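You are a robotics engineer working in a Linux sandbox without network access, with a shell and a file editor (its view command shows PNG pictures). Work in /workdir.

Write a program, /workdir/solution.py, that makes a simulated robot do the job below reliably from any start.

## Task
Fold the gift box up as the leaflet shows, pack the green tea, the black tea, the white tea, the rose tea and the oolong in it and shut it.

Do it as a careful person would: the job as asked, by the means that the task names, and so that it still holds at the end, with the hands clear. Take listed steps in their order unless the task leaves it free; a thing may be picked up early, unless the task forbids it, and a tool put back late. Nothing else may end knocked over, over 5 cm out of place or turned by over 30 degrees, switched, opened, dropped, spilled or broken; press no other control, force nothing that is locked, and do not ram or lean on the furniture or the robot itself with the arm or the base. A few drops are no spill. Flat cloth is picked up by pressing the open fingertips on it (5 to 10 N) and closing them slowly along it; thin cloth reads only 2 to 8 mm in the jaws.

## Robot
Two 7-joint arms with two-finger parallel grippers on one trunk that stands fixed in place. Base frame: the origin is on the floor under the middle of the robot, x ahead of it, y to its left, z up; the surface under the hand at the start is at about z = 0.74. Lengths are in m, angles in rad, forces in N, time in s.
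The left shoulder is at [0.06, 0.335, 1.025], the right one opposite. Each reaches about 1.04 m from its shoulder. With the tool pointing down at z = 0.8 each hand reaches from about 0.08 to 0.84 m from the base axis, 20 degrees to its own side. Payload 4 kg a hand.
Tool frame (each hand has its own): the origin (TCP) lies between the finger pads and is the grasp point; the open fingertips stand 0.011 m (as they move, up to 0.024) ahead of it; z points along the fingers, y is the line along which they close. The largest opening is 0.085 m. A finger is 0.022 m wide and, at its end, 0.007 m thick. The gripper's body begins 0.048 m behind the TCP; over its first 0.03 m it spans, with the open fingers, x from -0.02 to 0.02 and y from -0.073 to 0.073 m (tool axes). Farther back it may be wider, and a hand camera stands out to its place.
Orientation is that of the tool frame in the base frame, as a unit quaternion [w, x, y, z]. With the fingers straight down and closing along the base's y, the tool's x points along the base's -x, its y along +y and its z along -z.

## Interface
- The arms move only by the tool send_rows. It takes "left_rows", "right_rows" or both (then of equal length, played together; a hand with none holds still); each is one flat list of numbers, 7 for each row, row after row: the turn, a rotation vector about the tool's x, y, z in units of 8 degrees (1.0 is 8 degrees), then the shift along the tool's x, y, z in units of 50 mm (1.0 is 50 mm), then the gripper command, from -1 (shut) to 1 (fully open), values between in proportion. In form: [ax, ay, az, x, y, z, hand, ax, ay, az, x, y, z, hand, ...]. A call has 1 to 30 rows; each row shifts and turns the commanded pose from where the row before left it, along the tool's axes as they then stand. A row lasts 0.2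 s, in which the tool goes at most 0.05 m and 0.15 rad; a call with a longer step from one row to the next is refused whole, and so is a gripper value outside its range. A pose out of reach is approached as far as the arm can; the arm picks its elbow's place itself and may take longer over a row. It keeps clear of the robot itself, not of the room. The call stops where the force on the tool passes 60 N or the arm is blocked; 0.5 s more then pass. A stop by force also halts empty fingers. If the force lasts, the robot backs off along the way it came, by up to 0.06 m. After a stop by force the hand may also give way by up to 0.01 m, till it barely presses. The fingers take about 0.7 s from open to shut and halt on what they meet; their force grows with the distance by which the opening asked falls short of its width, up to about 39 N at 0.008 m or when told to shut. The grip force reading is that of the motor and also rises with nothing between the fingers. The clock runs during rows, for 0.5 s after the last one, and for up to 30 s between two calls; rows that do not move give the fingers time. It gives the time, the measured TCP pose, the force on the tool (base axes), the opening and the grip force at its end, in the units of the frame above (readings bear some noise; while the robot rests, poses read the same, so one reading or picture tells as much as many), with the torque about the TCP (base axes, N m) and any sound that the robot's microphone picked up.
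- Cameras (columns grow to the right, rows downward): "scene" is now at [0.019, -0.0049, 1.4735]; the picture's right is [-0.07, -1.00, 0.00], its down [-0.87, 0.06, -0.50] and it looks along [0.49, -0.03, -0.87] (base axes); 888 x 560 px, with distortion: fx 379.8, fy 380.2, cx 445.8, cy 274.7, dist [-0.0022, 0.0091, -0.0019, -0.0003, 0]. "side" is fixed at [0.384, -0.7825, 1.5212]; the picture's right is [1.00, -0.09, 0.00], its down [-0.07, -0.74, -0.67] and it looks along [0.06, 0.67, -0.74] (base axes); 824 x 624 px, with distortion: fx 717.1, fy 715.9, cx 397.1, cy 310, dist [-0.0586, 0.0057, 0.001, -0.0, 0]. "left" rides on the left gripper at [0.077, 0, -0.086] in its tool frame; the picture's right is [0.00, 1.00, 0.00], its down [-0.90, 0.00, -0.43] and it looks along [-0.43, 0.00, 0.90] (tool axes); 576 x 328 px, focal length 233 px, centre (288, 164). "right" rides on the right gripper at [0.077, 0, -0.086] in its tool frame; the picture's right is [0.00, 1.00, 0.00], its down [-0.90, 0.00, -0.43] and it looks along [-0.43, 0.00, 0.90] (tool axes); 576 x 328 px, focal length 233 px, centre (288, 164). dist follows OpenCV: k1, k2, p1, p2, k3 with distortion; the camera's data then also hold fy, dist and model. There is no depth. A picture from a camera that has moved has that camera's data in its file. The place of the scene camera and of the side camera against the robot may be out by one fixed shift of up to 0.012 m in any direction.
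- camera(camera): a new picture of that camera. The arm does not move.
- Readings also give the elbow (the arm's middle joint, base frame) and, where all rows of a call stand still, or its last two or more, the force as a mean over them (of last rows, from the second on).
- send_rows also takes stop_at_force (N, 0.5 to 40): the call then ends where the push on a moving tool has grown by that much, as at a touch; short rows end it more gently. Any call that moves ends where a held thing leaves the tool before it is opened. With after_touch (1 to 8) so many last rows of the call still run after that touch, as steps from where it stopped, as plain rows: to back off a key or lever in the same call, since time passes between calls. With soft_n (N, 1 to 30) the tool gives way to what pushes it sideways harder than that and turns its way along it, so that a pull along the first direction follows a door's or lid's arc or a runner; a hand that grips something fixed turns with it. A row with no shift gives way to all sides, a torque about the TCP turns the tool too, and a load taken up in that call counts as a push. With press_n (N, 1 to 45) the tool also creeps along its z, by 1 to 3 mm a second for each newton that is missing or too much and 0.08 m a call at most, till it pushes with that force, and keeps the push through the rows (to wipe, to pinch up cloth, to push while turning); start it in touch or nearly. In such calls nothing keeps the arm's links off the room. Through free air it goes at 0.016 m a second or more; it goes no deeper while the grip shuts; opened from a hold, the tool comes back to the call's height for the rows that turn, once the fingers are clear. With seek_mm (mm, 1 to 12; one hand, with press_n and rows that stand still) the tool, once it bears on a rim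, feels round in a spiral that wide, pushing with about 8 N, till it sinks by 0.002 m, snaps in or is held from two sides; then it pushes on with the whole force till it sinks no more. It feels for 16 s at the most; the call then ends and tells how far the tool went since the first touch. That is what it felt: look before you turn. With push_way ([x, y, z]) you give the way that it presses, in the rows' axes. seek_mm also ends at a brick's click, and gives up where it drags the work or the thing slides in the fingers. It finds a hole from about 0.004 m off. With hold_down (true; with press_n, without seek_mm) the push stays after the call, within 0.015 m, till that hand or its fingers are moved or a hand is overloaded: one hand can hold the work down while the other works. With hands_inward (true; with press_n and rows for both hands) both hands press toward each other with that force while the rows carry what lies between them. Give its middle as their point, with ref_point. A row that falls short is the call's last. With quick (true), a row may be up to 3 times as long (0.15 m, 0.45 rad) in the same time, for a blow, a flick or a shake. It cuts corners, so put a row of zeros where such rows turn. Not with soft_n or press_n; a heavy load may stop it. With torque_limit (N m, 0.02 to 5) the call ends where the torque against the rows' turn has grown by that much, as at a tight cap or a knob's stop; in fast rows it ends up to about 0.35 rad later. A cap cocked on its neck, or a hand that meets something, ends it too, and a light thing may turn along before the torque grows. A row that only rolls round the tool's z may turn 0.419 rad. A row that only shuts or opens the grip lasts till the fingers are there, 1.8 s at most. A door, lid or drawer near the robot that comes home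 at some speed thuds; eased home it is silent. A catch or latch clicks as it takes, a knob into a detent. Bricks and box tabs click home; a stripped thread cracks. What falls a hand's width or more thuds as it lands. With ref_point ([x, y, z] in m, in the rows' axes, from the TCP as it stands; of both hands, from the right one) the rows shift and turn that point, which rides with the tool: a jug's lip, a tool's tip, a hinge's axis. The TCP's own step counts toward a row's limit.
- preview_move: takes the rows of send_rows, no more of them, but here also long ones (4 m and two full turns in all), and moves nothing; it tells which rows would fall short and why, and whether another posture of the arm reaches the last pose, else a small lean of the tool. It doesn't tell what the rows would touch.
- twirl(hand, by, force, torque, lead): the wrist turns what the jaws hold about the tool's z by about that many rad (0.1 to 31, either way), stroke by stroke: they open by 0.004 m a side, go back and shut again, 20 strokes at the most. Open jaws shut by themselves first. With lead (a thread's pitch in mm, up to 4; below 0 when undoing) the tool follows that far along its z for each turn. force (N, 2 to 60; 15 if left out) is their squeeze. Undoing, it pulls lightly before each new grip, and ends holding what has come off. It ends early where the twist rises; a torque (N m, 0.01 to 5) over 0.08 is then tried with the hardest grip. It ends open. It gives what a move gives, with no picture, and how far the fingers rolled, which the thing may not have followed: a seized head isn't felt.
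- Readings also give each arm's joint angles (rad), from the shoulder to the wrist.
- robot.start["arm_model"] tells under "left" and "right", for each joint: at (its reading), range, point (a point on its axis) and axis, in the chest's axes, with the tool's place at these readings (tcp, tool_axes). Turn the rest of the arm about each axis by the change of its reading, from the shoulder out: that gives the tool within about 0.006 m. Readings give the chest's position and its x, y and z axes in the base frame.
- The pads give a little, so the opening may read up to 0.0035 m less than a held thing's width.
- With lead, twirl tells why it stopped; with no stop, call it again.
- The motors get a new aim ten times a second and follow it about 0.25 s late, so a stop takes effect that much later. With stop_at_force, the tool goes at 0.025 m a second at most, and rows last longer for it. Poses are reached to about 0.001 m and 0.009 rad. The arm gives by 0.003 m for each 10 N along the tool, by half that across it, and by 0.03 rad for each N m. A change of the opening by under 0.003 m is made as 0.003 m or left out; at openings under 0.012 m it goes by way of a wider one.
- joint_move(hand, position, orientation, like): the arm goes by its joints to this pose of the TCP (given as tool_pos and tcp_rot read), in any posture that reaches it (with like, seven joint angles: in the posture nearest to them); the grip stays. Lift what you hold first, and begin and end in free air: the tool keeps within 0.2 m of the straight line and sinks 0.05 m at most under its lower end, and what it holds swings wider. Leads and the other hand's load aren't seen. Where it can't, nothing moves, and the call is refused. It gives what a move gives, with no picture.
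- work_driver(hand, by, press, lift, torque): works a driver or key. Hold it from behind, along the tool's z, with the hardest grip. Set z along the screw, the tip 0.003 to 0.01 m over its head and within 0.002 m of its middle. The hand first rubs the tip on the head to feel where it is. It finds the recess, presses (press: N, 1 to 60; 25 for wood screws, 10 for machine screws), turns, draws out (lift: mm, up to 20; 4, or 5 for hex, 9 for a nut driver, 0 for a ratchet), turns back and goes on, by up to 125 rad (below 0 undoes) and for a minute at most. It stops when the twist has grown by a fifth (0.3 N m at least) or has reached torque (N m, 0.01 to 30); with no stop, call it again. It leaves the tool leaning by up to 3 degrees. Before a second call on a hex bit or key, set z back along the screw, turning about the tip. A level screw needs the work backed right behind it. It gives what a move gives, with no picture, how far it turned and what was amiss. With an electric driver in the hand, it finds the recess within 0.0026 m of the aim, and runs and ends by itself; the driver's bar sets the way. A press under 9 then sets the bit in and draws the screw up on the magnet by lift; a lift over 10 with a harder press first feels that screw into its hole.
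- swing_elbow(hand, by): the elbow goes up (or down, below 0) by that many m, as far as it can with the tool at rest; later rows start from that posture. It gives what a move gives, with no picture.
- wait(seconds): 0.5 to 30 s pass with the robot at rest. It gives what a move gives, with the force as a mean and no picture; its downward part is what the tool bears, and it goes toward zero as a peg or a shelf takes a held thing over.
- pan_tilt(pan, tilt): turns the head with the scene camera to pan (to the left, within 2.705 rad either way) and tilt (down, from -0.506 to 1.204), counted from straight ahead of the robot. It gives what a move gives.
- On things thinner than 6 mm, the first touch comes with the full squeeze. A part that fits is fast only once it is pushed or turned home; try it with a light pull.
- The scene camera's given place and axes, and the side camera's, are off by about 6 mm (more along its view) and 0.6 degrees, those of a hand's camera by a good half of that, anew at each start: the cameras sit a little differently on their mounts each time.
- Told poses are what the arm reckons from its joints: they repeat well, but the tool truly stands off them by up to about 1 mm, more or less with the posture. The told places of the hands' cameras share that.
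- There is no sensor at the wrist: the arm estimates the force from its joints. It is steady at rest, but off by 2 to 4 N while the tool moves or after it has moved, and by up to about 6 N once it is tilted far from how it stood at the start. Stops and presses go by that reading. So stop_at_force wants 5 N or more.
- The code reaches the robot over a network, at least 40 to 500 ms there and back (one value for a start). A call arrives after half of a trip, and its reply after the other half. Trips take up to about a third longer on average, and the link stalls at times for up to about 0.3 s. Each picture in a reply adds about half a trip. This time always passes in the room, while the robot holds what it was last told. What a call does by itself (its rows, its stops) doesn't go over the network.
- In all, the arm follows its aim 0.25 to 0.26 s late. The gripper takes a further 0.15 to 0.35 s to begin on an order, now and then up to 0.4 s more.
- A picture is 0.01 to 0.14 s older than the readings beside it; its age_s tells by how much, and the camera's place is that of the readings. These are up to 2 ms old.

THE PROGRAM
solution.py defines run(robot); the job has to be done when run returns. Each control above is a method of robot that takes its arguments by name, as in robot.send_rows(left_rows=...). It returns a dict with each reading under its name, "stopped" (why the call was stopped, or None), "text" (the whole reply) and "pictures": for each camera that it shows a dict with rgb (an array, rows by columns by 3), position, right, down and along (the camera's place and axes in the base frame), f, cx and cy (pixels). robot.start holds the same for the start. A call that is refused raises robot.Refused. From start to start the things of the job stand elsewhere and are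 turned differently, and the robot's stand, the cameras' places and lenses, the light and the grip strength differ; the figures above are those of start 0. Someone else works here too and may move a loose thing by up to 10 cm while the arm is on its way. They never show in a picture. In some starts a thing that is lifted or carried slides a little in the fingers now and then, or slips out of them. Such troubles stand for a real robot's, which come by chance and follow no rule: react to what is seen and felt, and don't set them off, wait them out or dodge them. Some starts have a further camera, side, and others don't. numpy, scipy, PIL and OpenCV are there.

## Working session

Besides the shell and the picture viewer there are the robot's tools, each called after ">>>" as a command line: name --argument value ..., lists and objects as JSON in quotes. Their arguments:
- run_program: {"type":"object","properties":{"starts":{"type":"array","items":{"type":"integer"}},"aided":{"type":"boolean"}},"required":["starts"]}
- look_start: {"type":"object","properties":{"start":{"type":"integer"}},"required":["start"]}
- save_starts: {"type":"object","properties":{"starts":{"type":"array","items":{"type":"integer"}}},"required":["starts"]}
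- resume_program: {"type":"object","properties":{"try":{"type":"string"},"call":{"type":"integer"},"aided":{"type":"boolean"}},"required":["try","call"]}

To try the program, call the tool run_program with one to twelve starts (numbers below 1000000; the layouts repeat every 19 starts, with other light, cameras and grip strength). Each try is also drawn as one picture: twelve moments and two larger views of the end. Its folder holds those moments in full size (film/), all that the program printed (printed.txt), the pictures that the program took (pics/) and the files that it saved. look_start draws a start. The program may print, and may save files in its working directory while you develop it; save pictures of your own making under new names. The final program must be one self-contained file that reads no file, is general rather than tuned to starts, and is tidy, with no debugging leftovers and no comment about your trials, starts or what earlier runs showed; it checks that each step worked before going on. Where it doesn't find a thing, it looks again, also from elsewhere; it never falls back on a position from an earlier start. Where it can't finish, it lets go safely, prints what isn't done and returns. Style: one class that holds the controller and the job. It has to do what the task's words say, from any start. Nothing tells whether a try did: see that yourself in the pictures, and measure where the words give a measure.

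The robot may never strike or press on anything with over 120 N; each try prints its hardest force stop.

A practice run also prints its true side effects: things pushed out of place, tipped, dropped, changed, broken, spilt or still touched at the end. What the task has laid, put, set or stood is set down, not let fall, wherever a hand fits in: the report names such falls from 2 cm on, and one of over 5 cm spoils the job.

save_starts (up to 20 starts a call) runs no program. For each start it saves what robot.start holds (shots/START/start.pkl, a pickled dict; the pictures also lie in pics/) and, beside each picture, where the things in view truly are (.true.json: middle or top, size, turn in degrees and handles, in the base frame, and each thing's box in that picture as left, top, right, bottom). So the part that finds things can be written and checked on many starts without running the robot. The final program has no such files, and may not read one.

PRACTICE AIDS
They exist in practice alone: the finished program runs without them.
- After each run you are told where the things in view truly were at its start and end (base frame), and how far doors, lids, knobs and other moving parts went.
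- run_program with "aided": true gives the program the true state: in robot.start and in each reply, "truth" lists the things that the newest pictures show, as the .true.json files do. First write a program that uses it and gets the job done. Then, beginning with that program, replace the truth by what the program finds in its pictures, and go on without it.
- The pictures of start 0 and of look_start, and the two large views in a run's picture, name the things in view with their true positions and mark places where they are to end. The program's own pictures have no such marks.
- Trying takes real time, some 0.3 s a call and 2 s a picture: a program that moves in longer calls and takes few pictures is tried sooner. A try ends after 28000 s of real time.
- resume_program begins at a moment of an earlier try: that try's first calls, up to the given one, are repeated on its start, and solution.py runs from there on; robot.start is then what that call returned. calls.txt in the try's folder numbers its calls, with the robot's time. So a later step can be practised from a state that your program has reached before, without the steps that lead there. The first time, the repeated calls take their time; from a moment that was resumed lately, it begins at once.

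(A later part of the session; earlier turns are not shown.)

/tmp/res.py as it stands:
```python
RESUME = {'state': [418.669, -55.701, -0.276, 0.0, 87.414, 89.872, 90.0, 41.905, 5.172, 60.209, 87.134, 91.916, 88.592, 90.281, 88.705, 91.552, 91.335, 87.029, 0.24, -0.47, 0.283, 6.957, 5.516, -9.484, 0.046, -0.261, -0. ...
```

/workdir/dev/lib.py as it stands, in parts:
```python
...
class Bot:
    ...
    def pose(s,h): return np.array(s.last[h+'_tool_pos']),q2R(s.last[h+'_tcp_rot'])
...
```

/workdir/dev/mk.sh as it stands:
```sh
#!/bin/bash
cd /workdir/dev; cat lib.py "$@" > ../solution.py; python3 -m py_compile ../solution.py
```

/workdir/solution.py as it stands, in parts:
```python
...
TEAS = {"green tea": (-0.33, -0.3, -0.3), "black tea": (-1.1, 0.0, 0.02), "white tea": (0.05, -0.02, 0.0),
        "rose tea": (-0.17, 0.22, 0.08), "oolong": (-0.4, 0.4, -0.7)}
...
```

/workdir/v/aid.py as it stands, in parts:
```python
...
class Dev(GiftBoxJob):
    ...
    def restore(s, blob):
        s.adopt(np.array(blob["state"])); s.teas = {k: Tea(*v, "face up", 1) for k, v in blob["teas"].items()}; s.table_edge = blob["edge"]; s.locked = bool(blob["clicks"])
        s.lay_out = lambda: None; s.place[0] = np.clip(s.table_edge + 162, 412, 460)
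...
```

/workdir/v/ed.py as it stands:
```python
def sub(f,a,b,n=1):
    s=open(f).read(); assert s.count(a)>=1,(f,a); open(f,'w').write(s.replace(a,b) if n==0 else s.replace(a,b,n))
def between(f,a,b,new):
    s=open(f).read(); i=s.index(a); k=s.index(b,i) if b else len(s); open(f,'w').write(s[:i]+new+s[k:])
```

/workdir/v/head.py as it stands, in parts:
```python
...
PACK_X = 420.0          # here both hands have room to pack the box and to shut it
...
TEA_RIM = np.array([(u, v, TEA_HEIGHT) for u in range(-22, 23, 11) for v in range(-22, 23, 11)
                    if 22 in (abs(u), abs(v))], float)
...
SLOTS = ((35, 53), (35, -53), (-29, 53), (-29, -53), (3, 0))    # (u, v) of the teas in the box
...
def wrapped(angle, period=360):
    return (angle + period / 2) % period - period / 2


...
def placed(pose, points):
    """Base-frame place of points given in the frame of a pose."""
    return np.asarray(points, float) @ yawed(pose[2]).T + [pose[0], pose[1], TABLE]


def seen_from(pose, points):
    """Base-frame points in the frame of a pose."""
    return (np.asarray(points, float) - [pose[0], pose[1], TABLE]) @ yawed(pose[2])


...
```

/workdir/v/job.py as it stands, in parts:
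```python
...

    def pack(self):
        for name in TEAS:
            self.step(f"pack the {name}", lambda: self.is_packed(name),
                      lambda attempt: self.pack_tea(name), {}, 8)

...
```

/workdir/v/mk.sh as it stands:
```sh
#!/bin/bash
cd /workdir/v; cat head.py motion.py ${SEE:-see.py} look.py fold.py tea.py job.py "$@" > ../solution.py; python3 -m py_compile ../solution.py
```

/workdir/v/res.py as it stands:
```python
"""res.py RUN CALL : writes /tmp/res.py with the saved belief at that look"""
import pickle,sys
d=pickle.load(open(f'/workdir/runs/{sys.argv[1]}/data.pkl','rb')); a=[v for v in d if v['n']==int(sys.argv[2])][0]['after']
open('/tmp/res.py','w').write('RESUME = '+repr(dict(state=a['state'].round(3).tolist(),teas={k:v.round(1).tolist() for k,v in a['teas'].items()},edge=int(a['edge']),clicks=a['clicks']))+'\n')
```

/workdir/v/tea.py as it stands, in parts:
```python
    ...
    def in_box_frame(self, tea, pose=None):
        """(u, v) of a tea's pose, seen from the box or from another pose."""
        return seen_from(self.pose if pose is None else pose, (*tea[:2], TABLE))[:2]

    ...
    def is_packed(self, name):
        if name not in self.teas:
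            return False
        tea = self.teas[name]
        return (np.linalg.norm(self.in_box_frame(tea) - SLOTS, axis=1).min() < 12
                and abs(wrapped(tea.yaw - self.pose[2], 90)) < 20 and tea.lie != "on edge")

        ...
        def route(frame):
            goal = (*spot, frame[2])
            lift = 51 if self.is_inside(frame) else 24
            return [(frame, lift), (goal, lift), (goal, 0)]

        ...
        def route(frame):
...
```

>>> run_program --starts '[34,35,37,49,20,22]'

```text
start 34: the program ran to its end; ended at 746 s after 429 calls; force stops 0; side effects: none; picture: runs/085_start34/film.png
truly, at the start (base frame, m): gift box middle [0.473, 0.062, 0.741], turned -115.0 degrees; green tea middle [0.31, 0.189, 0.748], turned 68.0 degrees; gift box inside top [0.475, 0.061, 0.743], turned -115.0 degrees; black tea middle [0.372, 0.278, 0.748], turned -1.0 degrees; white tea middle [0.63, 0.269, 0.748], turned 115.0 degrees; rose tea middle [0.376, -0.242, 0.748], turned 9.0 degrees; oolong middle [0.477, -0.191, 0.748], turned -27.0 degrees; gift box right back ear middle [0.519, -0.084, 0.741], turned to 0.0 degrees (shut 90.0, open 0.0); gift box right lid wing middle [0.615, -0.118, 0.741], turned to 0.0 degrees (shut 90.0, open 0.0); gift box back wall middle [0.567, 0.018, 0.741], turned to -0.0 degrees (shut 90.0, open 0.0); gift box right side middle [0.426, -0.041, 0.741], turned to 0.0 degrees (shut 90.0, open 0.0); gift box lid middle [0.656, -0.023, 0.741], turned to 0.0 degrees (shut 90.0, open 0.0); gift box lid flap middle [0.741, -0.062, 0.741], turned to 0.0 degrees (shut 90.0, open 0.0); gift box left front ear middle [0.425, 0.208, 0.741], turned to -0.0 degrees (shut 90.0, open 0.0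); gift box right front ear middle [0.33, 0.003, 0.741], turned to -0.0 degrees (shut 90.0, open 0.0); gift box left back ear middle [0.614, 0.121, 0.741], turned to 0.0 degrees (shut 90.0, open 0.0)
truly, at the end (base frame, m): gift box middle [0.417, -0.054, 0.741], turned -90.0 degrees; green tea middle [0.421, -0.054, 0.751], turned 91.0 degrees; gift box inside top [0.419, -0.054, 0.743], turned -90.0 degrees; black tea middle [0.452, 0.0, 0.751], turned 1.0 degrees; white tea middle [0.388, -0.003, 0.751], turned 91.0 degrees; rose tea middle [0.453, -0.109, 0.751], turned 1.0 degrees; oolong middle [0.388, -0.108, 0.751], turned 1.0 degrees; gift box right side middle [0.418, -0.146, 0.763], turned to 89.1 degrees (shut 90.0, open 0.0); gift box right lid wing middle [0.422, -0.14, 0.768], turned to 94.3 degrees (shut 90.0, open 0.0); gift box left lid wing middle [0.421, 0.034, 0.768], turned to 87.3 degrees (shut 90.0, open 0.0); gift box left side middle [0.416, 0.038, 0.763], turned to 89.1 degrees (shut 90.0, open 0.0); gift box right back ear middle [0.496, -0.121, 0.763], turned to 89.3 degrees (shut 90.0, open 0.0); gift box left back ear middle [0.495, 0.014, 0.763], turned to 89.3 degrees (shut 90.0, open 0.0); gift box right front ear middle [0.339, -0.119, 0.763], turned to 89.5 degrees (shut 90.0, open 0.0); gift box left front ear middle [0.338, 0.01, 0.763], turned to 89.5 degrees (shut 90.0, open 0.0); gift box lid middle [0.424, -0.054, 0.784], turned to 93.1 degrees (shut 90.0, open 0.0)
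truly, parts that move: gift box right back ear turns from 90 (shut) to 0 (open) degrees: 0 at the start, -46.8 to 164 on the way, 89.3 at the end; gift box right lid wing turns from 90 (shut) to 0 (open) degrees: 0 at the start, 0 to 164.7 on the way, 94.3 at the end; gift box back wall turns from 90 (shut) to 0 (open) degrees: -0 at the start, -0.1 to 90.6 on the way, 87.1 at the end; gift box right side turns from 90 (shut) to 0 (open) degrees: 0 at the start, 0 to 151.4 on the way, 89.1 at the end; gift box lid turns from 90 (shut) to 0 (open) degrees: 0 at the start, -0.1 to 93.1 on the way, 93.1 at the end; gift box lid flap turns from 90 (shut) to 0 (open) degrees: 0 at the start, 0 to 109.5 on the way, 86.3 at the end; gift box left front ear turns from 90 (shut) to 0 (open) degrees: -0 at the start, -44.8 to 172 on the way, 89.5 at the end; gift box right front ear turns from 90 (shut) to 0 (open) degrees: -0 at the start, -46.9 to 169 on the way, 89.5 at the end
The box is folded, packed and shut.

start 35: the program ran to its end; ended at 690 s after 398 calls; force stops 0; side effects: none; picture: runs/085_start35/film.png
truly, at the start (base frame, m): gift box middle [0.452, 0.014, 0.741], turned -92.0 degrees; green tea middle [0.455, 0.45, 0.748], turned 97.0 degrees; gift box inside top [0.454, 0.014, 0.743], turned -92.0 degrees; black tea middle [0.587, 0.334, 0.748], turned 130.0 degrees; white tea middle [0.47, 0.315, 0.748], turned 82.0 degrees; rose tea middle [0.53, -0.178, 0.748], turned 47.0 degrees; oolong middle [0.521, -0.257, 0.748], turned -140.0 degrees; gift box right side middle [0.447, -0.099, 0.741], turned to 0.0 degrees (shut 90.0, open 0.0); gift box right front ear middle [0.342, -0.095, 0.741], turned to -0.0 degrees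 (shut 90.0, open 0.0); gift box right back ear middle [0.55, -0.103, 0.741], turned to 0.0 degrees (shut 90.0, open 0.0); gift box front wall middle [0.349, 0.018, 0.741], turned to -0.0 degrees (shut 90.0, open 0.0); gift box left side middle [0.457, 0.127, 0.741], turned to 0.0 degrees (shut 90.0, open 0.0); gift box back wall middle [0.555, 0.009, 0.741], turned to -0.0 degrees (shut 90.0, open 0.0); gift box wall top middle [0.324, 0.019, 0.741], turned to -0.0 degrees (shut 90.0, open 0.0); gift box left front ear middle [0.351, 0.131, 0.741], turned to -0.0 degrees (shut 90.0, open 0.0); gift box inner wall middle [0.3, 0.02, 0.741], turned to -0.0 degrees (shut 90.0, open 0.0)
truly, at the end (base frame, m): gift box middle [0.422, -0.053, 0.741], turned -89.0 degrees; green tea middle [0.428, -0.052, 0.751], turned 90.0 degrees; gift box inside top [0.423, -0.053, 0.743], turned -89.0 degrees; black tea middle [0.459, 0.001, 0.751], turned 90.0 degrees; white tea middle [0.396, 0.001, 0.751], turned 90.0 degrees; rose tea middle [0.459, -0.106, 0.751], turned -180.0 degrees; oolong middle [0.394, -0.107, 0.751], turned -90.0 degrees; gift box left lid wing middle [0.425, 0.034, 0.769], turned to 87.3 degrees (shut 90.0, open 0.0); gift box right lid wing middle [0.427, -0.141, 0.769], turned to 88.2 degrees (shut 90.0, open 0.0); gift box left side middle [0.421, 0.038, 0.763], turned to 89.1 degrees (shut 90.0, open 0.0); gift box right side middle [0.423, -0.145, 0.763], turned to 89.1 degrees (shut 90.0, open 0.0); gift box left back ear middle [0.5, 0.015, 0.763], turned to 89.3 degrees (shut 90.0, open 0.0); gift box right back ear middle [0.501, -0.12, 0.763], turned to 89.3 degrees (shut 90.0, open 0.0); gift box left front ear middle [0.343, 0.01, 0.763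], turned to 89.5 degrees (shut 90.0, open 0.0); gift box right front ear middle [0.344, -0.119, 0.763], turned to 89.5 degrees (shut 90.0, open 0.0); gift box lid middle [0.429, -0.053, 0.786], turned to 92.2 degrees (shut 90.0, open 0.0)
truly, parts that move: gift box right side turns from 90 (shut) to 0 (open) degrees: 0 at the start, 0 to 148.4 on the way, 89.1 at the end; gift box right front ear turns from 90 (shut) to 0 (open) degrees: -0 at the start, -35.1 to 165.8 on the way, 89.5 at the end; gift box right back ear turns from 90 (shut) to 0 (open) degrees: 0 at the start, -35.1 to 161.1 on the way, 89.3 at the end; gift box front wall turns from 90 (shut) to 0 (open) degrees: -0 at the start, -0 to 90.7 on the way, 89.3 at the end; gift box left side turns from 90 (shut) to 0 (open) degrees: 0 at the start, 0 to 150.1 on the way, 89.1 at the end; gift box back wall turns from 90 (shut) to 0 (open) degrees: -0 at the start, -0.1 to 90.6 on the way, 87 at the end; gift box wall top turns from 90 (shut) to 0 (open) degrees: -0 at the start, -0.2 to 98.2 on the way, 89.1 at the end; gift box left front ear turns from 90 (shut) to 0 (open) degrees: -0 at the start, -42.1 to 165.6 on the way, 89.5 at the end
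pack the oolong: stopped in row 5 (right hand): the held thing left the tool; the commanded pose is now the measured one
The box is folded, packed and shut.

start 37: the program ran to its end; ended at 770 s after 407 calls; force stops 0; side effects: none; picture: runs/085_start37/film.png
truly, at the start (base frame, m): gift box middle [0.412, -0.052, 0.741], turned -113.0 degrees; green tea middle [0.31, 0.178, 0.748], turned -32.0 degrees; gift box inside top [0.414, -0.053, 0.743], turned -113.0 degrees; black tea middle [0.507, 0.142, 0.748], turned 170.0 degrees; white tea middle [0.352, 0.285, 0.748], turned 91.0 degrees; rose tea middle [0.474, -0.292, 0.748], turned -22.0 degrees; oolong middle [0.382, -0.263, 0.748], turned 116.0 degrees; gift box left side middle [0.456, 0.052, 0.741], turned to 0.0 degrees (shut 90.0, open 0.0); gift box left front ear middle [0.359, 0.093, 0.741], turned to -0.0 degrees (shut 90.0, open 0.0); gift box right back ear middle [0.462, -0.196, 0.741], turned to 0.0 degrees (shut 90.0, open 0.0); gift box left back ear middle [0.551, 0.011, 0.741], turned to 0.0 degrees (shut 90.0, open 0.0); gift box right lid wing middle [0.559, -0.227, 0.741], turned to 0.0 degrees (shut 90.0, open 0.0); gift box back wall middle [0.507, -0.093, 0.741], turned to -0.0 degrees (shut 90.0, open 0.0); gift box right side middle [0.368, -0.157, 0.741], turned to 0.0 degrees (shut 90.0, open 0.0); gift box lid middle [0.597, -0.131, 0.741], turned to 0.0 degrees (shut 90.0, open 0.0); gift box left lid wing middle [0.64, -0.037, 0.741], turned to 0.0 degrees (shut 90.0, open 0.0)
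truly, at the end (base frame, m): gift box middle [0.417, -0.055, 0.741], turned -90.0 degrees; green tea middle [0.422, -0.056, 0.751], turned 1.0 degrees; gift box inside top [0.419, -0.055, 0.743], turned -90.0 degrees; black tea middle [0.453, -0.003, 0.751], turned -180.0 degrees; white tea middle [0.389, -0.002, 0.751], turned 91.0 degrees; rose tea middle [0.452, -0.109, 0.751], turned 0.0 degrees; oolong middle [0.389, -0.11, 0.751], turned 90.0 degrees; gift box left lid wing middle [0.42, 0.033, 0.769], turned to 87.3 degrees (shut 90.0, open 0.0); gift box right lid wing middle [0.422, -0.142, 0.769], turned to 90.2 degrees (shut 90.0, open 0.0); gift box left side middle [0.416, 0.037, 0.763], turned to 89.3 degrees (shut 90.0, open 0.0); gift box right side middle [0.417, -0.147, 0.763], turned to 89.3 degrees (shut 90.0, open 0.0); gift box left back ear middle [0.495, 0.013, 0.763], turned to 89.3 degrees (shut 90.0, open 0.0); gift box right back ear middle [0.496, -0.122, 0.763], turned to 89.3 degrees (shut 90.0, open 0.0); gift box right front ear middle [0.339, -0.12, 0.763], turned to 89.5 degrees (shut 90.0, open 0.0); gift box left front ear middle [0.338, 0.009, 0.763], turned to 89.5 degrees (shut 90.0, open 0.0); gift box lid middle [0.424, -0.055, 0.785], turned to 92.5 degrees (shut 90.0, open 0.0)
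truly, parts that move: gift box left side turns from 90 (shut) to 0 (open) degrees: 0 at the start, -0.1 to 149.1 on the way, 89.3 at the end; gift box left front ear turns from 90 (shut) to 0 (open) degrees: -0 at the start, -37.8 to 166.2 on the way, 89.5 at the end; gift box right back ear turns from 90 (shut) to 0 (open) degrees: 0 at the start, -42 to 165 on the way, 89.3 at the end; gift box left back ear turns from 90 (shut) to 0 (open) degrees: 0 at the start, -37.8 to 167.3 on the way, 89.3 at the end; gift box right lid wing turns from 90 (shut) to 0 (open) degrees: 0 at the start, 0 to 157.5 on the way, 90.2 at the end; gift box back wall turns from 90 (shut) to 0 (open) degrees: -0 at the start, -0.1 to 90.6 on the way, 87 at the end; gift box right side turns from 90 (shut) to 0 (open) degrees: 0 at the start, -0.1 to 150.1 on the way, 89.3 at the end; gift box lid turns from 90 (shut) to 0 (open) degrees: 0 at the start, -0.1 to 92.5 on the way, 92.5 at the end
pack the oolong: stopped in row 11 (right hand): the held thing left the tool; the commanded pose is now the measured one
The box is folded, packed and shut.

start 49: the program ran to its end; ended at 686 s after 391 calls; force stops 0; side effects: none; picture: runs/085_start49/film.png
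truly, at the start (base frame, m): gift box middle [0.498, -0.049, 0.741], turned -99.0 degrees; green tea middle [0.467, 0.197, 0.748], turned 161.0 degrees; gift box inside top [0.5, -0.049, 0.743], turned -99.0 degrees; black tea middle [0.356, 0.189, 0.748], turned -17.0 degrees; white tea middle [0.59, 0.148, 0.748], turned 6.0 degrees; rose tea middle [0.307, -0.209, 0.748], turned 119.0 degrees; oolong middle [0.455, -0.281, 0.748], turned -111.0 degrees; gift box right side middle [0.481, -0.161, 0.741], turned to 0.0 degrees (shut 90.0, open 0.0); gift box right back ear middle [0.582, -0.176, 0.741], turned to 0.0 degrees (shut 90.0, open 0.0); gift box right front ear middle [0.377, -0.144, 0.741], turned to -0.0 degrees (shut 90.0, open 0.0); gift box back wall middle [0.6, -0.065, 0.741], turned to -0.0 degrees (shut 90.0, open 0.0); gift box right lid wing middle [0.684, -0.182, 0.741], turned to 0.0 degrees (shut 90.0, open 0.0); gift box left front ear middle [0.412, 0.079, 0.741], turned to -0.0 degrees (shut 90.0, open 0.0); gift box front wall middle [0.396, -0.033, 0.741], turned to -0.0 degrees (shut 90.0, open 0.0); gift box left side middle [0.516, 0.063, 0.741], turned to 0.0 degrees (shut 90.0, open 0.0); gift box wall top middle [0.372, -0.029, 0.741], turned to -0.0 degrees (shut 90.0, open 0.0)
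truly, at the end (base frame, m): gift box middle [0.414, -0.056, 0.741], turned -90.0 degrees; green tea middle [0.416, -0.058, 0.751], turned 179.0 degrees; gift box inside top [0.415, -0.056, 0.743], turned -90.0 degrees; black tea middle [0.449, -0.004, 0.751], turned -1.0 degrees; white tea middle [0.385, -0.001, 0.751], turned -1.0 degrees; rose tea middle [0.45, -0.111, 0.751], turned 90.0 degrees; oolong middle [0.386, -0.109, 0.751], turned -91.0 degrees; gift box right lid wing middle [0.417, -0.144, 0.769], turned to 89.1 degrees (shut 90.0, open 0.0); gift box left lid wing middle [0.418, 0.031, 0.769], turned to 89.5 degrees (shut 90.0, open 0.0); gift box right side middle [0.413, -0.148, 0.763], turned to 89.1 degrees (shut 90.0, open 0.0); gift box left side middle [0.414, 0.035, 0.763], turned to 89.1 degrees (shut 90.0, open 0.0); gift box right back ear middle [0.492, -0.124, 0.763], turned to 89.6 degrees (shut 90.0, open 0.0); gift box left back ear middle [0.492, 0.011, 0.763], turned to 89.7 degrees (shut 90.0, open 0.0); gift box left front ear middle [0.336, 0.009, 0.763], turned to 89.5 degrees (shut 90.0, open 0.0); gift box right front ear middle [0.335, -0.121, 0.763], turned to 89.5 degrees (shut 90.0, open 0.0); gift box lid middle [0.421, -0.056, 0.785], turned to 92.3 degrees (shut 90.0, open 0.0)
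truly, parts that move: gift box right side turns from 90 (shut) to 0 (open) degrees: 0 at the start, -0.1 to 151.2 on the way, 89.1 at the end; gift box right back ear turns from 90 (shut) to 0 (open) degrees: 0 at the start, -46.4 to 164.7 on the way, 89.6 at the end; gift box right front ear turns from 90 (shut) to 0 (open) degrees: -0 at the start, -46.5 to 168.2 on the way, 89.5 at the end; gift box back wall turns from 90 (shut) to 0 (open) degrees: -0 at the start, -0.1 to 90.6 on the way, 87 at the end; gift box right lid wing turns from 90 (shut) to 0 (open) degrees: 0 at the start, 0 to 155.3 on the way, 89.1 at the end; gift box left front ear turns from 90 (shut) to 0 (open) degrees: -0 at the start, -39.4 to 166.3 on the way, 89.5 at the end; gift box front wall turns from 90 (shut) to 0 (open) degrees: -0 at the start, -0 to 90.6 on the way, 89.3 at the end; gift box left side turns from 90 (shut) to 0 (open) degrees: 0 at the start, -0.1 to 149.5 on the way, 89.1 at the end
pack the green tea: the green tea is no longer there
The box is folded, packed and shut.

start 20: the program ran to its end; ended at 759 s after 419 calls; force stops 0; side effects: none; picture: runs/085_start20/film.png
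truly, at the start (base frame, m): gift box middle [0.433, 0.033, 0.741], turned -72.0 degrees; green tea middle [0.458, 0.355, 0.748], turned 146.0 degrees; gift box inside top [0.435, 0.034, 0.743], turned -72.0 degrees; black tea middle [0.274, 0.229, 0.748], turned 35.0 degrees; white tea middle [0.334, 0.307, 0.748], turned 138.0 degrees; rose tea middle [0.608, -0.102, 0.748], turned 11.0 degrees; oolong middle [0.417, -0.286, 0.748], turned 135.0 degrees; gift box left lid wing middle [0.596, 0.194, 0.741], turned to 0.0 degrees (shut 90.0, open 0.0); gift box left back ear middle [0.496, 0.172, 0.741], turned to 0.0 degrees (shut 90.0, open 0.0); gift box right side middle [0.467, -0.074, 0.741], turned to 0.0 degrees (shut 90.0, open 0.0); gift box right front ear middle [0.367, -0.106, 0.741], turned to -0.0 degrees (shut 90.0, open 0.0); gift box left side middle [0.399, 0.141, 0.741], turned to 0.0 degrees (shut 90.0, open 0.0); gift box right back ear middle [0.565, -0.043, 0.741], turned to 0.0 degrees (shut 90.0, open 0.0); gift box front wall middle [0.335, 0.002, 0.741], turned to -0.0 degrees (shut 90.0, open 0.0); gift box wall top middle [0.311, -0.006, 0.741], turned to -0.0 degrees (shut 90.0, open 0.0); gift box inner wall middle [0.288, -0.013, 0.741], turned to 0.0 degrees (shut 90.0, open 0.0)
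truly, at the end (base frame, m): gift box middle [0.418, -0.056, 0.741], turned -90.0 degrees; green tea middle [0.422, -0.055, 0.751], turned 180.0 degrees; gift box inside top [0.419, -0.056, 0.743], turned -90.0 degrees; black tea middle [0.454, -0.002, 0.751], turned -1.0 degrees; white tea middle [0.39, 0.0, 0.751], turned 180.0 degrees; rose tea middle [0.454, -0.112, 0.751], turned 0.0 degrees; oolong middle [0.391, -0.11, 0.751], turned 180.0 degrees; gift box right lid wing middle [0.422, -0.143, 0.769], turned to 91.0 degrees (shut 90.0, open 0.0); gift box left lid wing middle [0.422, 0.031, 0.769], turned to 90.3 degrees (shut 90.0, open 0.0); gift box right side middle [0.417, -0.148, 0.763], turned to 89.1 degrees (shut 90.0, open 0.0); gift box left side middle [0.418, 0.036, 0.763], turned to 89.1 degrees (shut 90.0, open 0.0); gift box right back ear middle [0.496, -0.124, 0.763], turned to 89.3 degrees (shut 90.0, open 0.0); gift box left back ear middle [0.497, 0.011, 0.763], turned to 89.3 degrees (shut 90.0, open 0.0); gift box left front ear middle [0.34, 0.009, 0.763], turned to 89.5 degrees (shut 90.0, open 0.0); gift box right front ear middle [0.339, -0.12, 0.763], turned to 89.5 degrees (shut 90.0, open 0.0); gift box lid middle [0.425, -0.056, 0.785], turned to 92.5 degrees (shut 90.0, open 0.0)
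truly, parts that move: gift box left lid wing turns from 90 (shut) to 0 (open) degrees: 0 at the start, 0 to 157.8 on the way, 90.3 at the end; gift box left back ear turns from 90 (shut) to 0 (open) degrees: 0 at the start, -42.8 to 169.2 on the way, 89.3 at the end; gift box right side turns from 90 (shut) to 0 (open) degrees: 0 at the start, 0 to 151.2 on the way, 89.1 at the end; gift box right front ear turns from 90 (shut) to 0 (open) degrees: -0 at the start, -46.2 to 167.6 on the way, 89.5 at the end; gift box left side turns from 90 (shut) to 0 (open) degrees: 0 at the start, 0 to 150.3 on the way, 89.1 at the end; gift box right back ear turns from 90 (shut) to 0 (open) degrees: 0 at the start, -46.1 to 165.3 on the way, 89.3 at the end; gift box front wall turns from 90 (shut) to 0 (open) degrees: -0 at the start, -0 to 90.6 on the way, 89.3 at the end; gift box wall top turns from 90 (shut) to 0 (open) degrees: -0 at the start, -0 to 98.3 on the way, 89.4 at the end
The box is folded, packed and shut.

start 22: the program ran to its end; ended at 804 s after 458 calls; force stops 0; side effects: none; picture: runs/085_start22/film.png
truly, at the start (base frame, m): gift box middle [0.46, -0.075, 0.741], turned -68.0 degrees; green tea middle [0.483, 0.139, 0.748], turned 49.0 degrees; gift box inside top [0.462, -0.074, 0.743], turned -68.0 degrees; black tea middle [0.61, 0.169, 0.748], turned 135.0 degrees; white tea middle [0.406, 0.132, 0.748], turned 58.0 degrees; rose tea middle [0.56, -0.256, 0.748], turned -143.0 degrees; oolong middle [0.471, -0.329, 0.748], turned -153.0 degrees; gift box left back ear middle [0.514, 0.068, 0.741], turned to 0.0 degrees (shut 90.0, open 0.0); gift box left lid wing middle [0.612, 0.096, 0.741], turned to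 0.0 degrees (shut 90.0, open 0.0); gift box right front ear middle [0.404, -0.218, 0.741], turned to -0.0 degrees (shut 90.0, open 0.0); gift box right side middle [0.502, -0.18, 0.741], turned to 0.0 degrees (shut 90.0, open 0.0); gift box left side middle [0.419, 0.031, 0.741], turned to 0.0 degrees (shut 90.0, open 0.0); gift box back wall middle [0.556, -0.037, 0.741], turned to -0.0 degrees (shut 90.0, open 0.0); gift box lid middle [0.648, -0.001, 0.741], turned to 0.0 degrees (shut 90.0, open 0.0); gift box front wall middle [0.364, -0.113, 0.741], turned to -0.0 degrees (shut 90.0, open 0.0); gift box wall top middle [0.341, -0.122, 0.741], turned to -0.0 degrees (shut 90.0, open 0.0)
truly, at the end (base frame, m): gift box middle [0.421, -0.055, 0.741], turned -90.0 degrees; green tea middle [0.426, -0.057, 0.751], turned 90.0 degrees; gift box inside top [0.423, -0.055, 0.743], turned -90.0 degrees; black tea middle [0.458, -0.003, 0.751], turned 180.0 degrees; white tea middle [0.395, -0.002, 0.751], turned 90.0 degrees; rose tea middle [0.46, -0.118, 0.751], turned -1.0 degrees; oolong middle [0.397, -0.107, 0.751], turned 179.0 degrees; gift box left lid wing middle [0.425, 0.033, 0.771], turned to 87.4 degrees (shut 90.0, open 0.0); gift box right lid wing middle [0.425, -0.142, 0.771], turned to 87.4 degrees (shut 90.0, open 0.0); gift box left side middle [0.422, 0.037, 0.763], turned to 89.4 degrees (shut 90.0, open 0.0); gift box right side middle [0.421, -0.146, 0.763], turned to 89.6 degrees (shut 90.0, open 0.0); gift box left back ear middle [0.5, 0.012, 0.763], turned to 90.1 degrees (shut 90.0, open 0.0); gift box right back ear middle [0.499, -0.122, 0.763], turned to 90.1 degrees (shut 90.0, open 0.0); gift box left front ear middle [0.343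, 0.01, 0.763], turned to 89.5 degrees (shut 90.0, open 0.0); gift box right front ear middle [0.343, -0.119, 0.763], turned to 89.5 degrees (shut 90.0, open 0.0); gift box lid middle [0.429, -0.055, 0.787], turned to 91.1 degrees (shut 90.0, open 0.0)
truly, parts that move: gift box left back ear turns from 90 (shut) to 0 (open) degrees: 0 at the start, -27.9 to 167.8 on the way, 90.1 at the end; gift box left lid wing turns from 90 (shut) to 0 (open) degrees: 0 at the start, 0 to 151.3 on the way, 87.4 at the end; gift box right front ear turns from 90 (shut) to 0 (open) degrees: -0 at the start, -41.7 to 167.3 on the way, 89.5 at the end; gift box right side turns from 90 (shut) to 0 (open) degrees: 0 at the start, -0.1 to 150 on the way, 89.6 at the end; gift box left side turns from 90 (shut) to 0 (open) degrees: 0 at the start, -0.1 to 146.6 on the way, 89.4 at the end; gift box back wall turns from 90 (shut) to 0 (open) degrees: -0 at the start, -0.1 to 90.6 on the way, 87 at the end; gift box lid turns from 90 (shut) to 0 (open) degrees: 0 at the start, -0.1 to 91.1 on the way, 91.1 at the end; gift box front wall turns from 90 (shut) to 0 (open) degrees: -0 at the start, -0 to 91 on the way, 89.3 at the end
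The box is folded, packed and shut.
```

```bash
cd /workdir; for s in 34 35 37 49 20 22; do ls runs/085_start$s/pics/*_left.png | tail -1; done; python3 - <<'EOF'
import cv2,glob,numpy as np
rows=[]
for s in (34,35,37,49,20,22):
    r=[]
    for cam,(x0,y0,x1,y1) in (('scene',(400,300,560,420)),('left',(0,0,0,0)),('right',(0,0,0,0))):
        f=sorted(glob.glob(f'runs/085_start{s}/pics/*_{cam}.png'))[-1]; im=cv2.imread(f)
        a=im.astype(float); red=((a[...,2]-a[...,1])/(a[...,2]+a[...,1]+6)>0.35).astype(np.uint8)
        n,l,st,c=cv2.connectedComponentsWithStats(cv2.morphologyEx(red,cv2.MORPH_CLOSE,np.ones((7,7)))); k=1+st[1:,4].argmax(); x,y,w,h=st[k,:4]
        cx,cy=x+w//2,y+h//2; W=max(w,h*4//3)//2+12; H=W*3//4
        r.append(cv2.resize(im[max(0,cy-H):cy+H,max(0,cx-W):cx+W],(320,240),interpolation=cv2.INTER_CUBIC))
    cv2.putText(r[0],str(s),(3,20),0,0.7,(0,255,255),2); rows.append(np.hstack(r))
cv2.imwrite('/tmp/m.png',np.hstack([np.vstack(rows[:3]),np.vstack(rows[3:])]))
EOF
```

```text
runs/085_start34/pics/468_left.png
runs/085_start35/pics/433_left.png
runs/085_start37/pics/446_left.png
runs/085_start49/pics/427_left.png
runs/085_start20/pics/458_left.png
runs/085_start22/pics/499_left.png
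```

View /tmp/m.png

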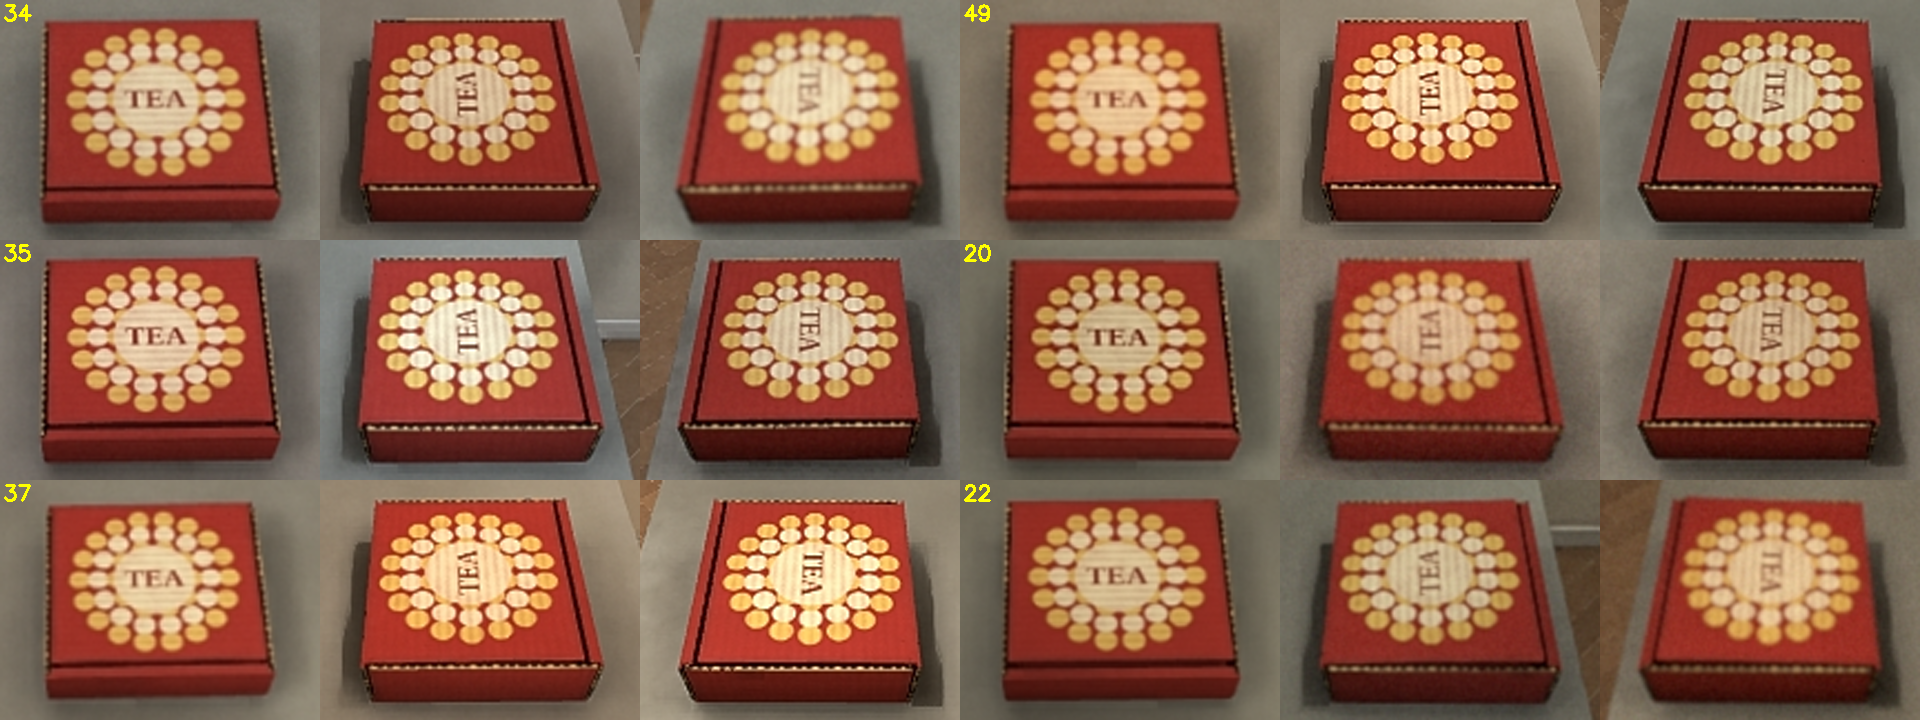

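```bash
cd /workdir/v; python3 - <<'EOF'
from ed import *
between('tea.py','''    def is_packed(self''','''    def reaches''','''    def is_packed(self, name):
        """Whether a tea lies flat in a slot, clear of where the lid's wings come down."""
        if name not in self.teas:
            return False
        tea = self.teas[name]
        return (np.linalg.norm(self.in_box_frame(tea) - SLOTS, axis=1).min() < 12
                and abs(wrapped(tea.yaw - self.pose[2], 90)) < 20 and tea.lie != "on edge"
                and np.abs(seen_from(self.pose, placed(tea, TEA_RIM))[:, 1]).max() < 83)

''')
EOF
cat > skew.py <<'EOF'

SKEW = {"black tea": 12, "white tea": 12, "oolong": -12}
class Skew(Dev):
    def move_tea(s, hand, name, route):
        d = SKEW.pop(name, 0)
        def r(frame):
            w = route(frame)
            return w[:-2] + [((p[0], p[1] + d, p[2]), l) for p, l in w[-2:]]
        super().move_tea(hand, name, r)
def run(robot):
    j = Skew(robot); j.restore(RESUME); j.fold_tray = j.fold_lid = lambda: None; j.place[0] = PACK_X
    j.run(); print(j.last_line)
EOF
cd ..; v/mk.sh aid.py /tmp/res.py skew.py
```

```text
(no output)
```

>>> resume_program --try "079_start33" --call 278 --aided true

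```text
start 33: the program ran to its end; ended at 692 s after 147 calls; force stops 0; side effects: none; picture: runs/086_start33/film.png
truly, at the start (base frame, m): gift box middle [0.509, -0.078, 0.741], turned -70.0 degrees; green tea middle [0.388, 0.137, 0.748], turned -101.0 degrees; gift box inside top [0.511, -0.078, 0.743], turned -70.0 degrees; black tea middle [0.615, 0.236, 0.748], turned 62.0 degrees; white tea middle [0.449, 0.278, 0.748], turned -16.0 degrees; rose tea middle [0.41, -0.363, 0.748], turned 94.0 degrees; oolong middle [0.49, -0.346, 0.748], turned 177.0 degrees; gift box left back ear middle [0.567, 0.063, 0.741], turned to 0.0 degrees (shut 90.0, open 0.0); gift box right side middle [0.547, -0.185, 0.741], turned to 0.0 degrees (shut 90.0, open 0.0); gift box right front ear middle [0.448, -0.221, 0.741], turned to -0.0 degrees (shut 90.0, open 0.0); gift box left side middle [0.471, 0.028, 0.741], turned to 0.0 degrees (shut 90.0, open 0.0); gift box left lid wing middle [0.666, 0.088, 0.741], turned to 0.0 degrees (shut 90.0, open 0.0); gift box front wall middle [0.412, -0.114, 0.741], turned to -0.0 degrees (shut 90.0, open 0.0); gift box wall top middle [0.388, -0.122, 0.741], turned to -0.0 degrees (shut 90.0, open 0.0); gift box right back ear middle [0.644, -0.15, 0.741], turned to 0.0 degrees (shut 90.0, open 0.0); gift box inner wall middle [0.365, -0.13, 0.741], turned to 0.0 degrees (shut 90.0, open 0.0)
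truly, at the end (base frame, m): gift box middle [0.415, -0.055, 0.741], turned -90.0 degrees; gift box inside top [0.417, -0.055, 0.743], turned -90.0 degrees; black tea middle [0.451, -0.005, 0.751], turned 90.0 degrees; rose tea middle [0.451, -0.111, 0.751], turned 90.0 degrees; oolong middle [0.388, -0.107, 0.751], turned 179.0 degrees; gift box right lid wing middle [0.42, -0.143, 0.768], turned to 87.8 degrees (shut 90.0, open 0.0); gift box right side middle [0.415, -0.147, 0.763], turned to 89.1 degrees (shut 90.0, open 0.0); gift box left lid wing middle [0.419, 0.031, 0.768], turned to 90.6 degrees (shut 90.0, open 0.0); gift box left side middle [0.415, 0.036, 0.763], turned to 89.1 degrees (shut 90.0, open 0.0); gift box right back ear middle [0.494, -0.123, 0.763], turned to 89.3 degrees (shut 90.0, open 0.0); gift box left back ear middle [0.494, 0.012, 0.763], turned to 89.3 degrees (shut 90.0, open 0.0); gift box lid middle [0.422, -0.055, 0.785], turned to 92.8 degrees (shut 90.0, open 0.0); gift box back wall middle [0.498, -0.055, 0.763], turned to 87.0 degrees (shut 90.0, open 0.0); gift box wall top middle [0.337, -0.056, 0.785], turned to 89.5 degrees (shut 90.0, open 0.0); gift box lid flap middle [0.345, -0.056, 0.768], turned to 86.6 degrees (shut 90.0, open 0.0); gift box inner wall middle [0.341, -0.056, 0.763], turned to 89.6 degrees (shut 90.0, open 0.0)
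truly, parts that move: gift box left back ear turns from 90 (shut) to 0 (open) degrees: 0 at the start, 0 to 90.6 on the way, 89.3 at the end; gift box right side turns from 90 (shut) to 0 (open) degrees: 0 at the start, 0 to 89.1 on the way, 89.1 at the end; gift box right front ear turns from 90 (shut) to 0 (open) degrees: -0 at the start, -0 to -0 on the way, -0 at the end; gift box left side turns from 90 (shut) to 0 (open) degrees: 0 at the start, 0 to 89.1 on the way, 89.1 at the end; gift box left lid wing turns from 90 (shut) to 0 (open) degrees: 0 at the start, 0 to 90.8 on the way, 90.6 at the end; gift box front wall turns from 90 (shut) to 0 (open) degrees: -0 at the start, -0 to 89.3 on the way, 89.3 at the end; gift box wall top turns from 90 (shut) to 0 (open) degrees: -0 at the start, -0 to 89.5 on the way, 89.5 at the end; gift box right back ear turns from 90 (shut) to 0 (open) degrees: 0 at the start, 0 to 92.3 on the way, 89.3 at the end
The box is folded, packed and shut.
LOOK 147 692s q0.75 [416.3 -55.6  -0. ] err[ 1.3 -0.6 -0. ] A=87 B=90 C=90 D=88 E=92 F=126/87 ls=87 lfe=92 lbe=88 lw=91 rs=89 rfe=92 rbe=92 rw=87 !white tea[ 81. -51.  90.] !rose tea[-71.  36.   0.]
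```

```bash
cd /workdir; grep -v "JOINTS\|park\|view_from_above\|back_off\|SIGHT\|shut_lid" runs/086_start33/log.txt | cut -c1-200 | sed 's/ A=8[0-9].*rw=8[0-9]//; s/ j\[[^]]*\]//' | head -110
```

```text
1 477s move_tea |l [65,212,132] F[0,1,0] w64 g0 lw=91 ls=89 lbe=91 E=6 D=42 rw=88 F=60 rs=89 B=89  
2 478s move_tea |l [65,212,76] F[0,0,-1] w64 g0 C=90  
4 479s move_tea |l [65,212,30] F[0,0,0] w64 g0 A=89  
6 481s move_tea |l [66,211,12] F[0,0,0] w64 g0   
7 483s move_tea |l [66,211,7] F[0,0,0] w44 g21   
8 486s move_tea |l [3,0,58] F[0,0,-2] w44 g20 green[2,2,60]y-90 rbe=92  
9 488s move_tea |l [3,-1,10] F[0,0,1] w44 g21 green[2,1,12]y-90  
10 490s move_tea |l [3,-1,80] F[0,0,-2] w51 g0   
LOOK 15 495s q0.85 [418.7 -55.8  -0.2] err[ 0.7  0.2 -0.2]
16 500s move_tea |l [190,291,131] F[-1,0,-1] w64 g0   
17 502s move_tea |l [191,291,77] F[0,0,-1] w64 g0   
19 504s move_tea |l [194,292,30] F[0,0,0] w64 g0   
21 505s move_tea |l [194,291,11] F[0,1,0] w64 g0   
22 507s move_tea |l [194,292,7] F[0,0,0] w44 g21   
23 511s move_tea |l [36,64,59] F[0,0,-1] w44 g20 black[35,65,61]y90  
24 513s move_tea |l [35,64,11] F[0,1,-1] w44 g21 black[35,66,13]y90  
25 515s move_tea |l [35,65,80] F[-1,1,-1] w51 g0   
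LOOK 30 519s q0.86 [418.7 -55.8  -0.2] err[ 0.7  0.2 -0.2]
31 525s move_tea |l [34,68,130] F[-1,0,0] w54 g0   
32 526s move_tea |l [34,67,76] F[0,1,-1] w54 g0   
34 528s move_tea |l [35,65,29] F[-1,1,0] w54 g0   
36 530s move_tea |l [36,67,13] F[-1,1,1] w54 g0 lbe=88  
37 532s move_tea |l [36,68,12] F[0,1,1] w44 g21   
38 532s move_tea |l [36,53,35] F[-1,1,0] w44 g21 black[35,51,35]y90  
39 534s move_tea |l [36,52,12] F[0,0,0] w44 g21 black[35,50,11]y90  
40 536s move_tea |l [36,52,80] F[-1,1,-1] w51 g0   
LOOK 45 541s q0.84 [418.9 -55.7  -0.3] err[ 0.9  0.3 -0.3]
46 544s move_tea |l [28,334,132] F[0,-1,-1] w64 g0   
47 546s move_tea |l [28,334,76] F[-1,0,0] w64 g0   
49 548s move_tea |l [27,332,30] F[-1,1,0] w64 g0   
51 549s move_tea |l [26,332,12] F[0,1,0] w64 g0   
52 552s move_tea |l [27,332,8] F[0,1,0] w44 g21   
53 555s move_tea |l [-28,64,59] F[0,1,-1] w44 g21 white[-28,67,60]y-2  
54 556s move_tea |l [-29,64,11] F[-1,0,0] w44 g21 white[-28,67,12]y-2  
55 559s move_tea |l [-28,65,80] F[-1,0,-1] w51 g0   
LOOK 60 564s q0.82 [418.8 -55.8  -0.3] err[ 0.8  0.2 -0.3]
61 568s move_tea |l [-26,68,130] F[0,0,-1] w54 g0   
62 570s move_tea |l [-26,68,76] F[-1,-1,0] w54 g0   
64 571s move_tea |l [-27,66,29] F[0,0,-1] w54 g0   
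66 573s move_tea |l [-28,66,14] F[0,0,0] w54 g0   
67 575s move_tea |l [-28,66,12] F[0,1,0] w44 g19   
68 576s move_tea |l [-27,52,35] F[0,0,0] w44 g20 white[-28,52,35]y0  
69 578s move_tea |l [-27,52,12] F[0,0,2] w44 g20 white[-27,52,12]y0  
70 581s move_tea |l [-28,52,80] F[0,0,-2] w51 g0   
LOOK 75 584s q0.84 [418.8 -55.8  -0.4] err[ 0.8  0.2 -0.4]
76 588s move_tea |r [-11,-304,131] F[0,0,0] w64 g0   
77 589s move_tea |r [-10,-303,76] F[1,-1,0] w64 g0   
79 590s move_tea |r [-7,-305,29] F[0,0,1] w64 g0   
81 592s move_tea |r [-7,-304,11] F[-1,-1,0] w64 g0   
82 594s move_tea |r [-6,-304,7] F[0,0,0] w44 g20   
83 597s move_tea |r [35,-53,58] F[0,-1,-1] w44 g21 rose[36,-55,60]y90  
84 598s move_tea |r [35,-53,10] F[0,-1,0] w44 g21 rose[36,-56,12]y90  
85 601s move_tea |r [35,-53,80] F[0,0,0] w51 g0   
LOOK 90 604s q0.86 [418.8 -55.8  -0.2] err[ 0.8  0.2 -0.2]
91 608s move_tea |r [68,-285,130] F[0,-2,-1] w64 g0   
92 610s move_tea |r [68,-286,76] F[0,-1,0] w64 g0   
94 612s move_tea |r [73,-288,30] F[0,0,0] w64 g0   
96 613s move_tea |r [74,-288,11] F[0,-1,-1] w64 g0   
97 615s move_tea |r [74,-288,7] F[0,-1,0] w44 g21   
98 618s move_tea |r [-29,-65,59] F[0,-1,-2] w44 g20 oolon[-29,-67,60]y180  
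99 620s move_tea |r [-29,-65,10] F[1,0,-1] w44 g21 oolon[-29,-67,12]y180  
100 622s move_tea |r [-29,-65,79] F[0,-1,-1] w51 g0   
LOOK 105 626s q0.85 [418.8 -55.7  -0.3] err[ 0.8  0.3 -0.3]
106 631s move_tea |r [-29,-68,129] F[0,0,-1] w54 g0   
107 633s move_tea |r [-29,-67,75] F[1,-1,0] w54 g0   
109 634s move_tea |r [-28,-67,30] F[0,-1,0] w54 g0   
111 636s move_tea |r [-28,-67,13] F[-1,-1,0] w54 g0   
112 638s move_tea |r [-27,-68,12] F[-1,-1,0] w44 g21   
113 639s move_tea |r [-29,-53,35] F[0,-1,0] w44 g21 oolon[-29,-52,35]y179  
114 640s move_tea |r [-29,-52,12] F[-1,0,1] w44 g21 oolon[-29,-51,12]y179  
115 642s move_tea |r [-29,-53,80] F[-1,-1,0] w51 g0   
LOOK 120 646s q0.84 [418.8 -55.9  -0.2] err[ 0.8  0.1 -0.2]
LOOK 147 692s q0.75 [416.3 -55.6  -0. ] err[ 1.3 -0.6 -0. ] !white tea[ 81. -51.  90.] !rose tea[-71.  36.   0.]
```

```bash
cd /workdir/v; python3 - <<'EOF'
from ed import *
sub('job.py' if 'def pack(self)' in open('job.py').read() else 'tea.py','''    def pack(self):
        for name in TEAS:
''','''    def pack(self):
        """Pack the teas, and go through them once more in case one has shifted meanwhile."""
        for name in 2 * list(TEAS):
''')
EOF
cd ..; v/mk.sh; cp solution.py v/sol_087.py; diff v/sol_085.py solution.py; python3 -c "import ast;ast.parse(open('solution.py').read())"
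```

```text
1074a1075
>         """Whether a tea lies flat in a slot, clear of where the lid's wings come down."""
1079c1080,1081
<                 and abs(wrapped(tea.yaw - self.pose[2], 90)) < 20 and tea.lie != "on edge")
---
>                 and abs(wrapped(tea.yaw - self.pose[2], 90)) < 20 and tea.lie != "on edge"
>                 and np.abs(seen_from(self.pose, placed(tea, TEA_RIM))[:, 1]).max() < 83)
1354c1356,1357
<         for name in TEAS:
---
>         """Pack the teas, and go through them once more in case one has shifted meanwhile."""
>         for name in 2 * list(TEAS):
```

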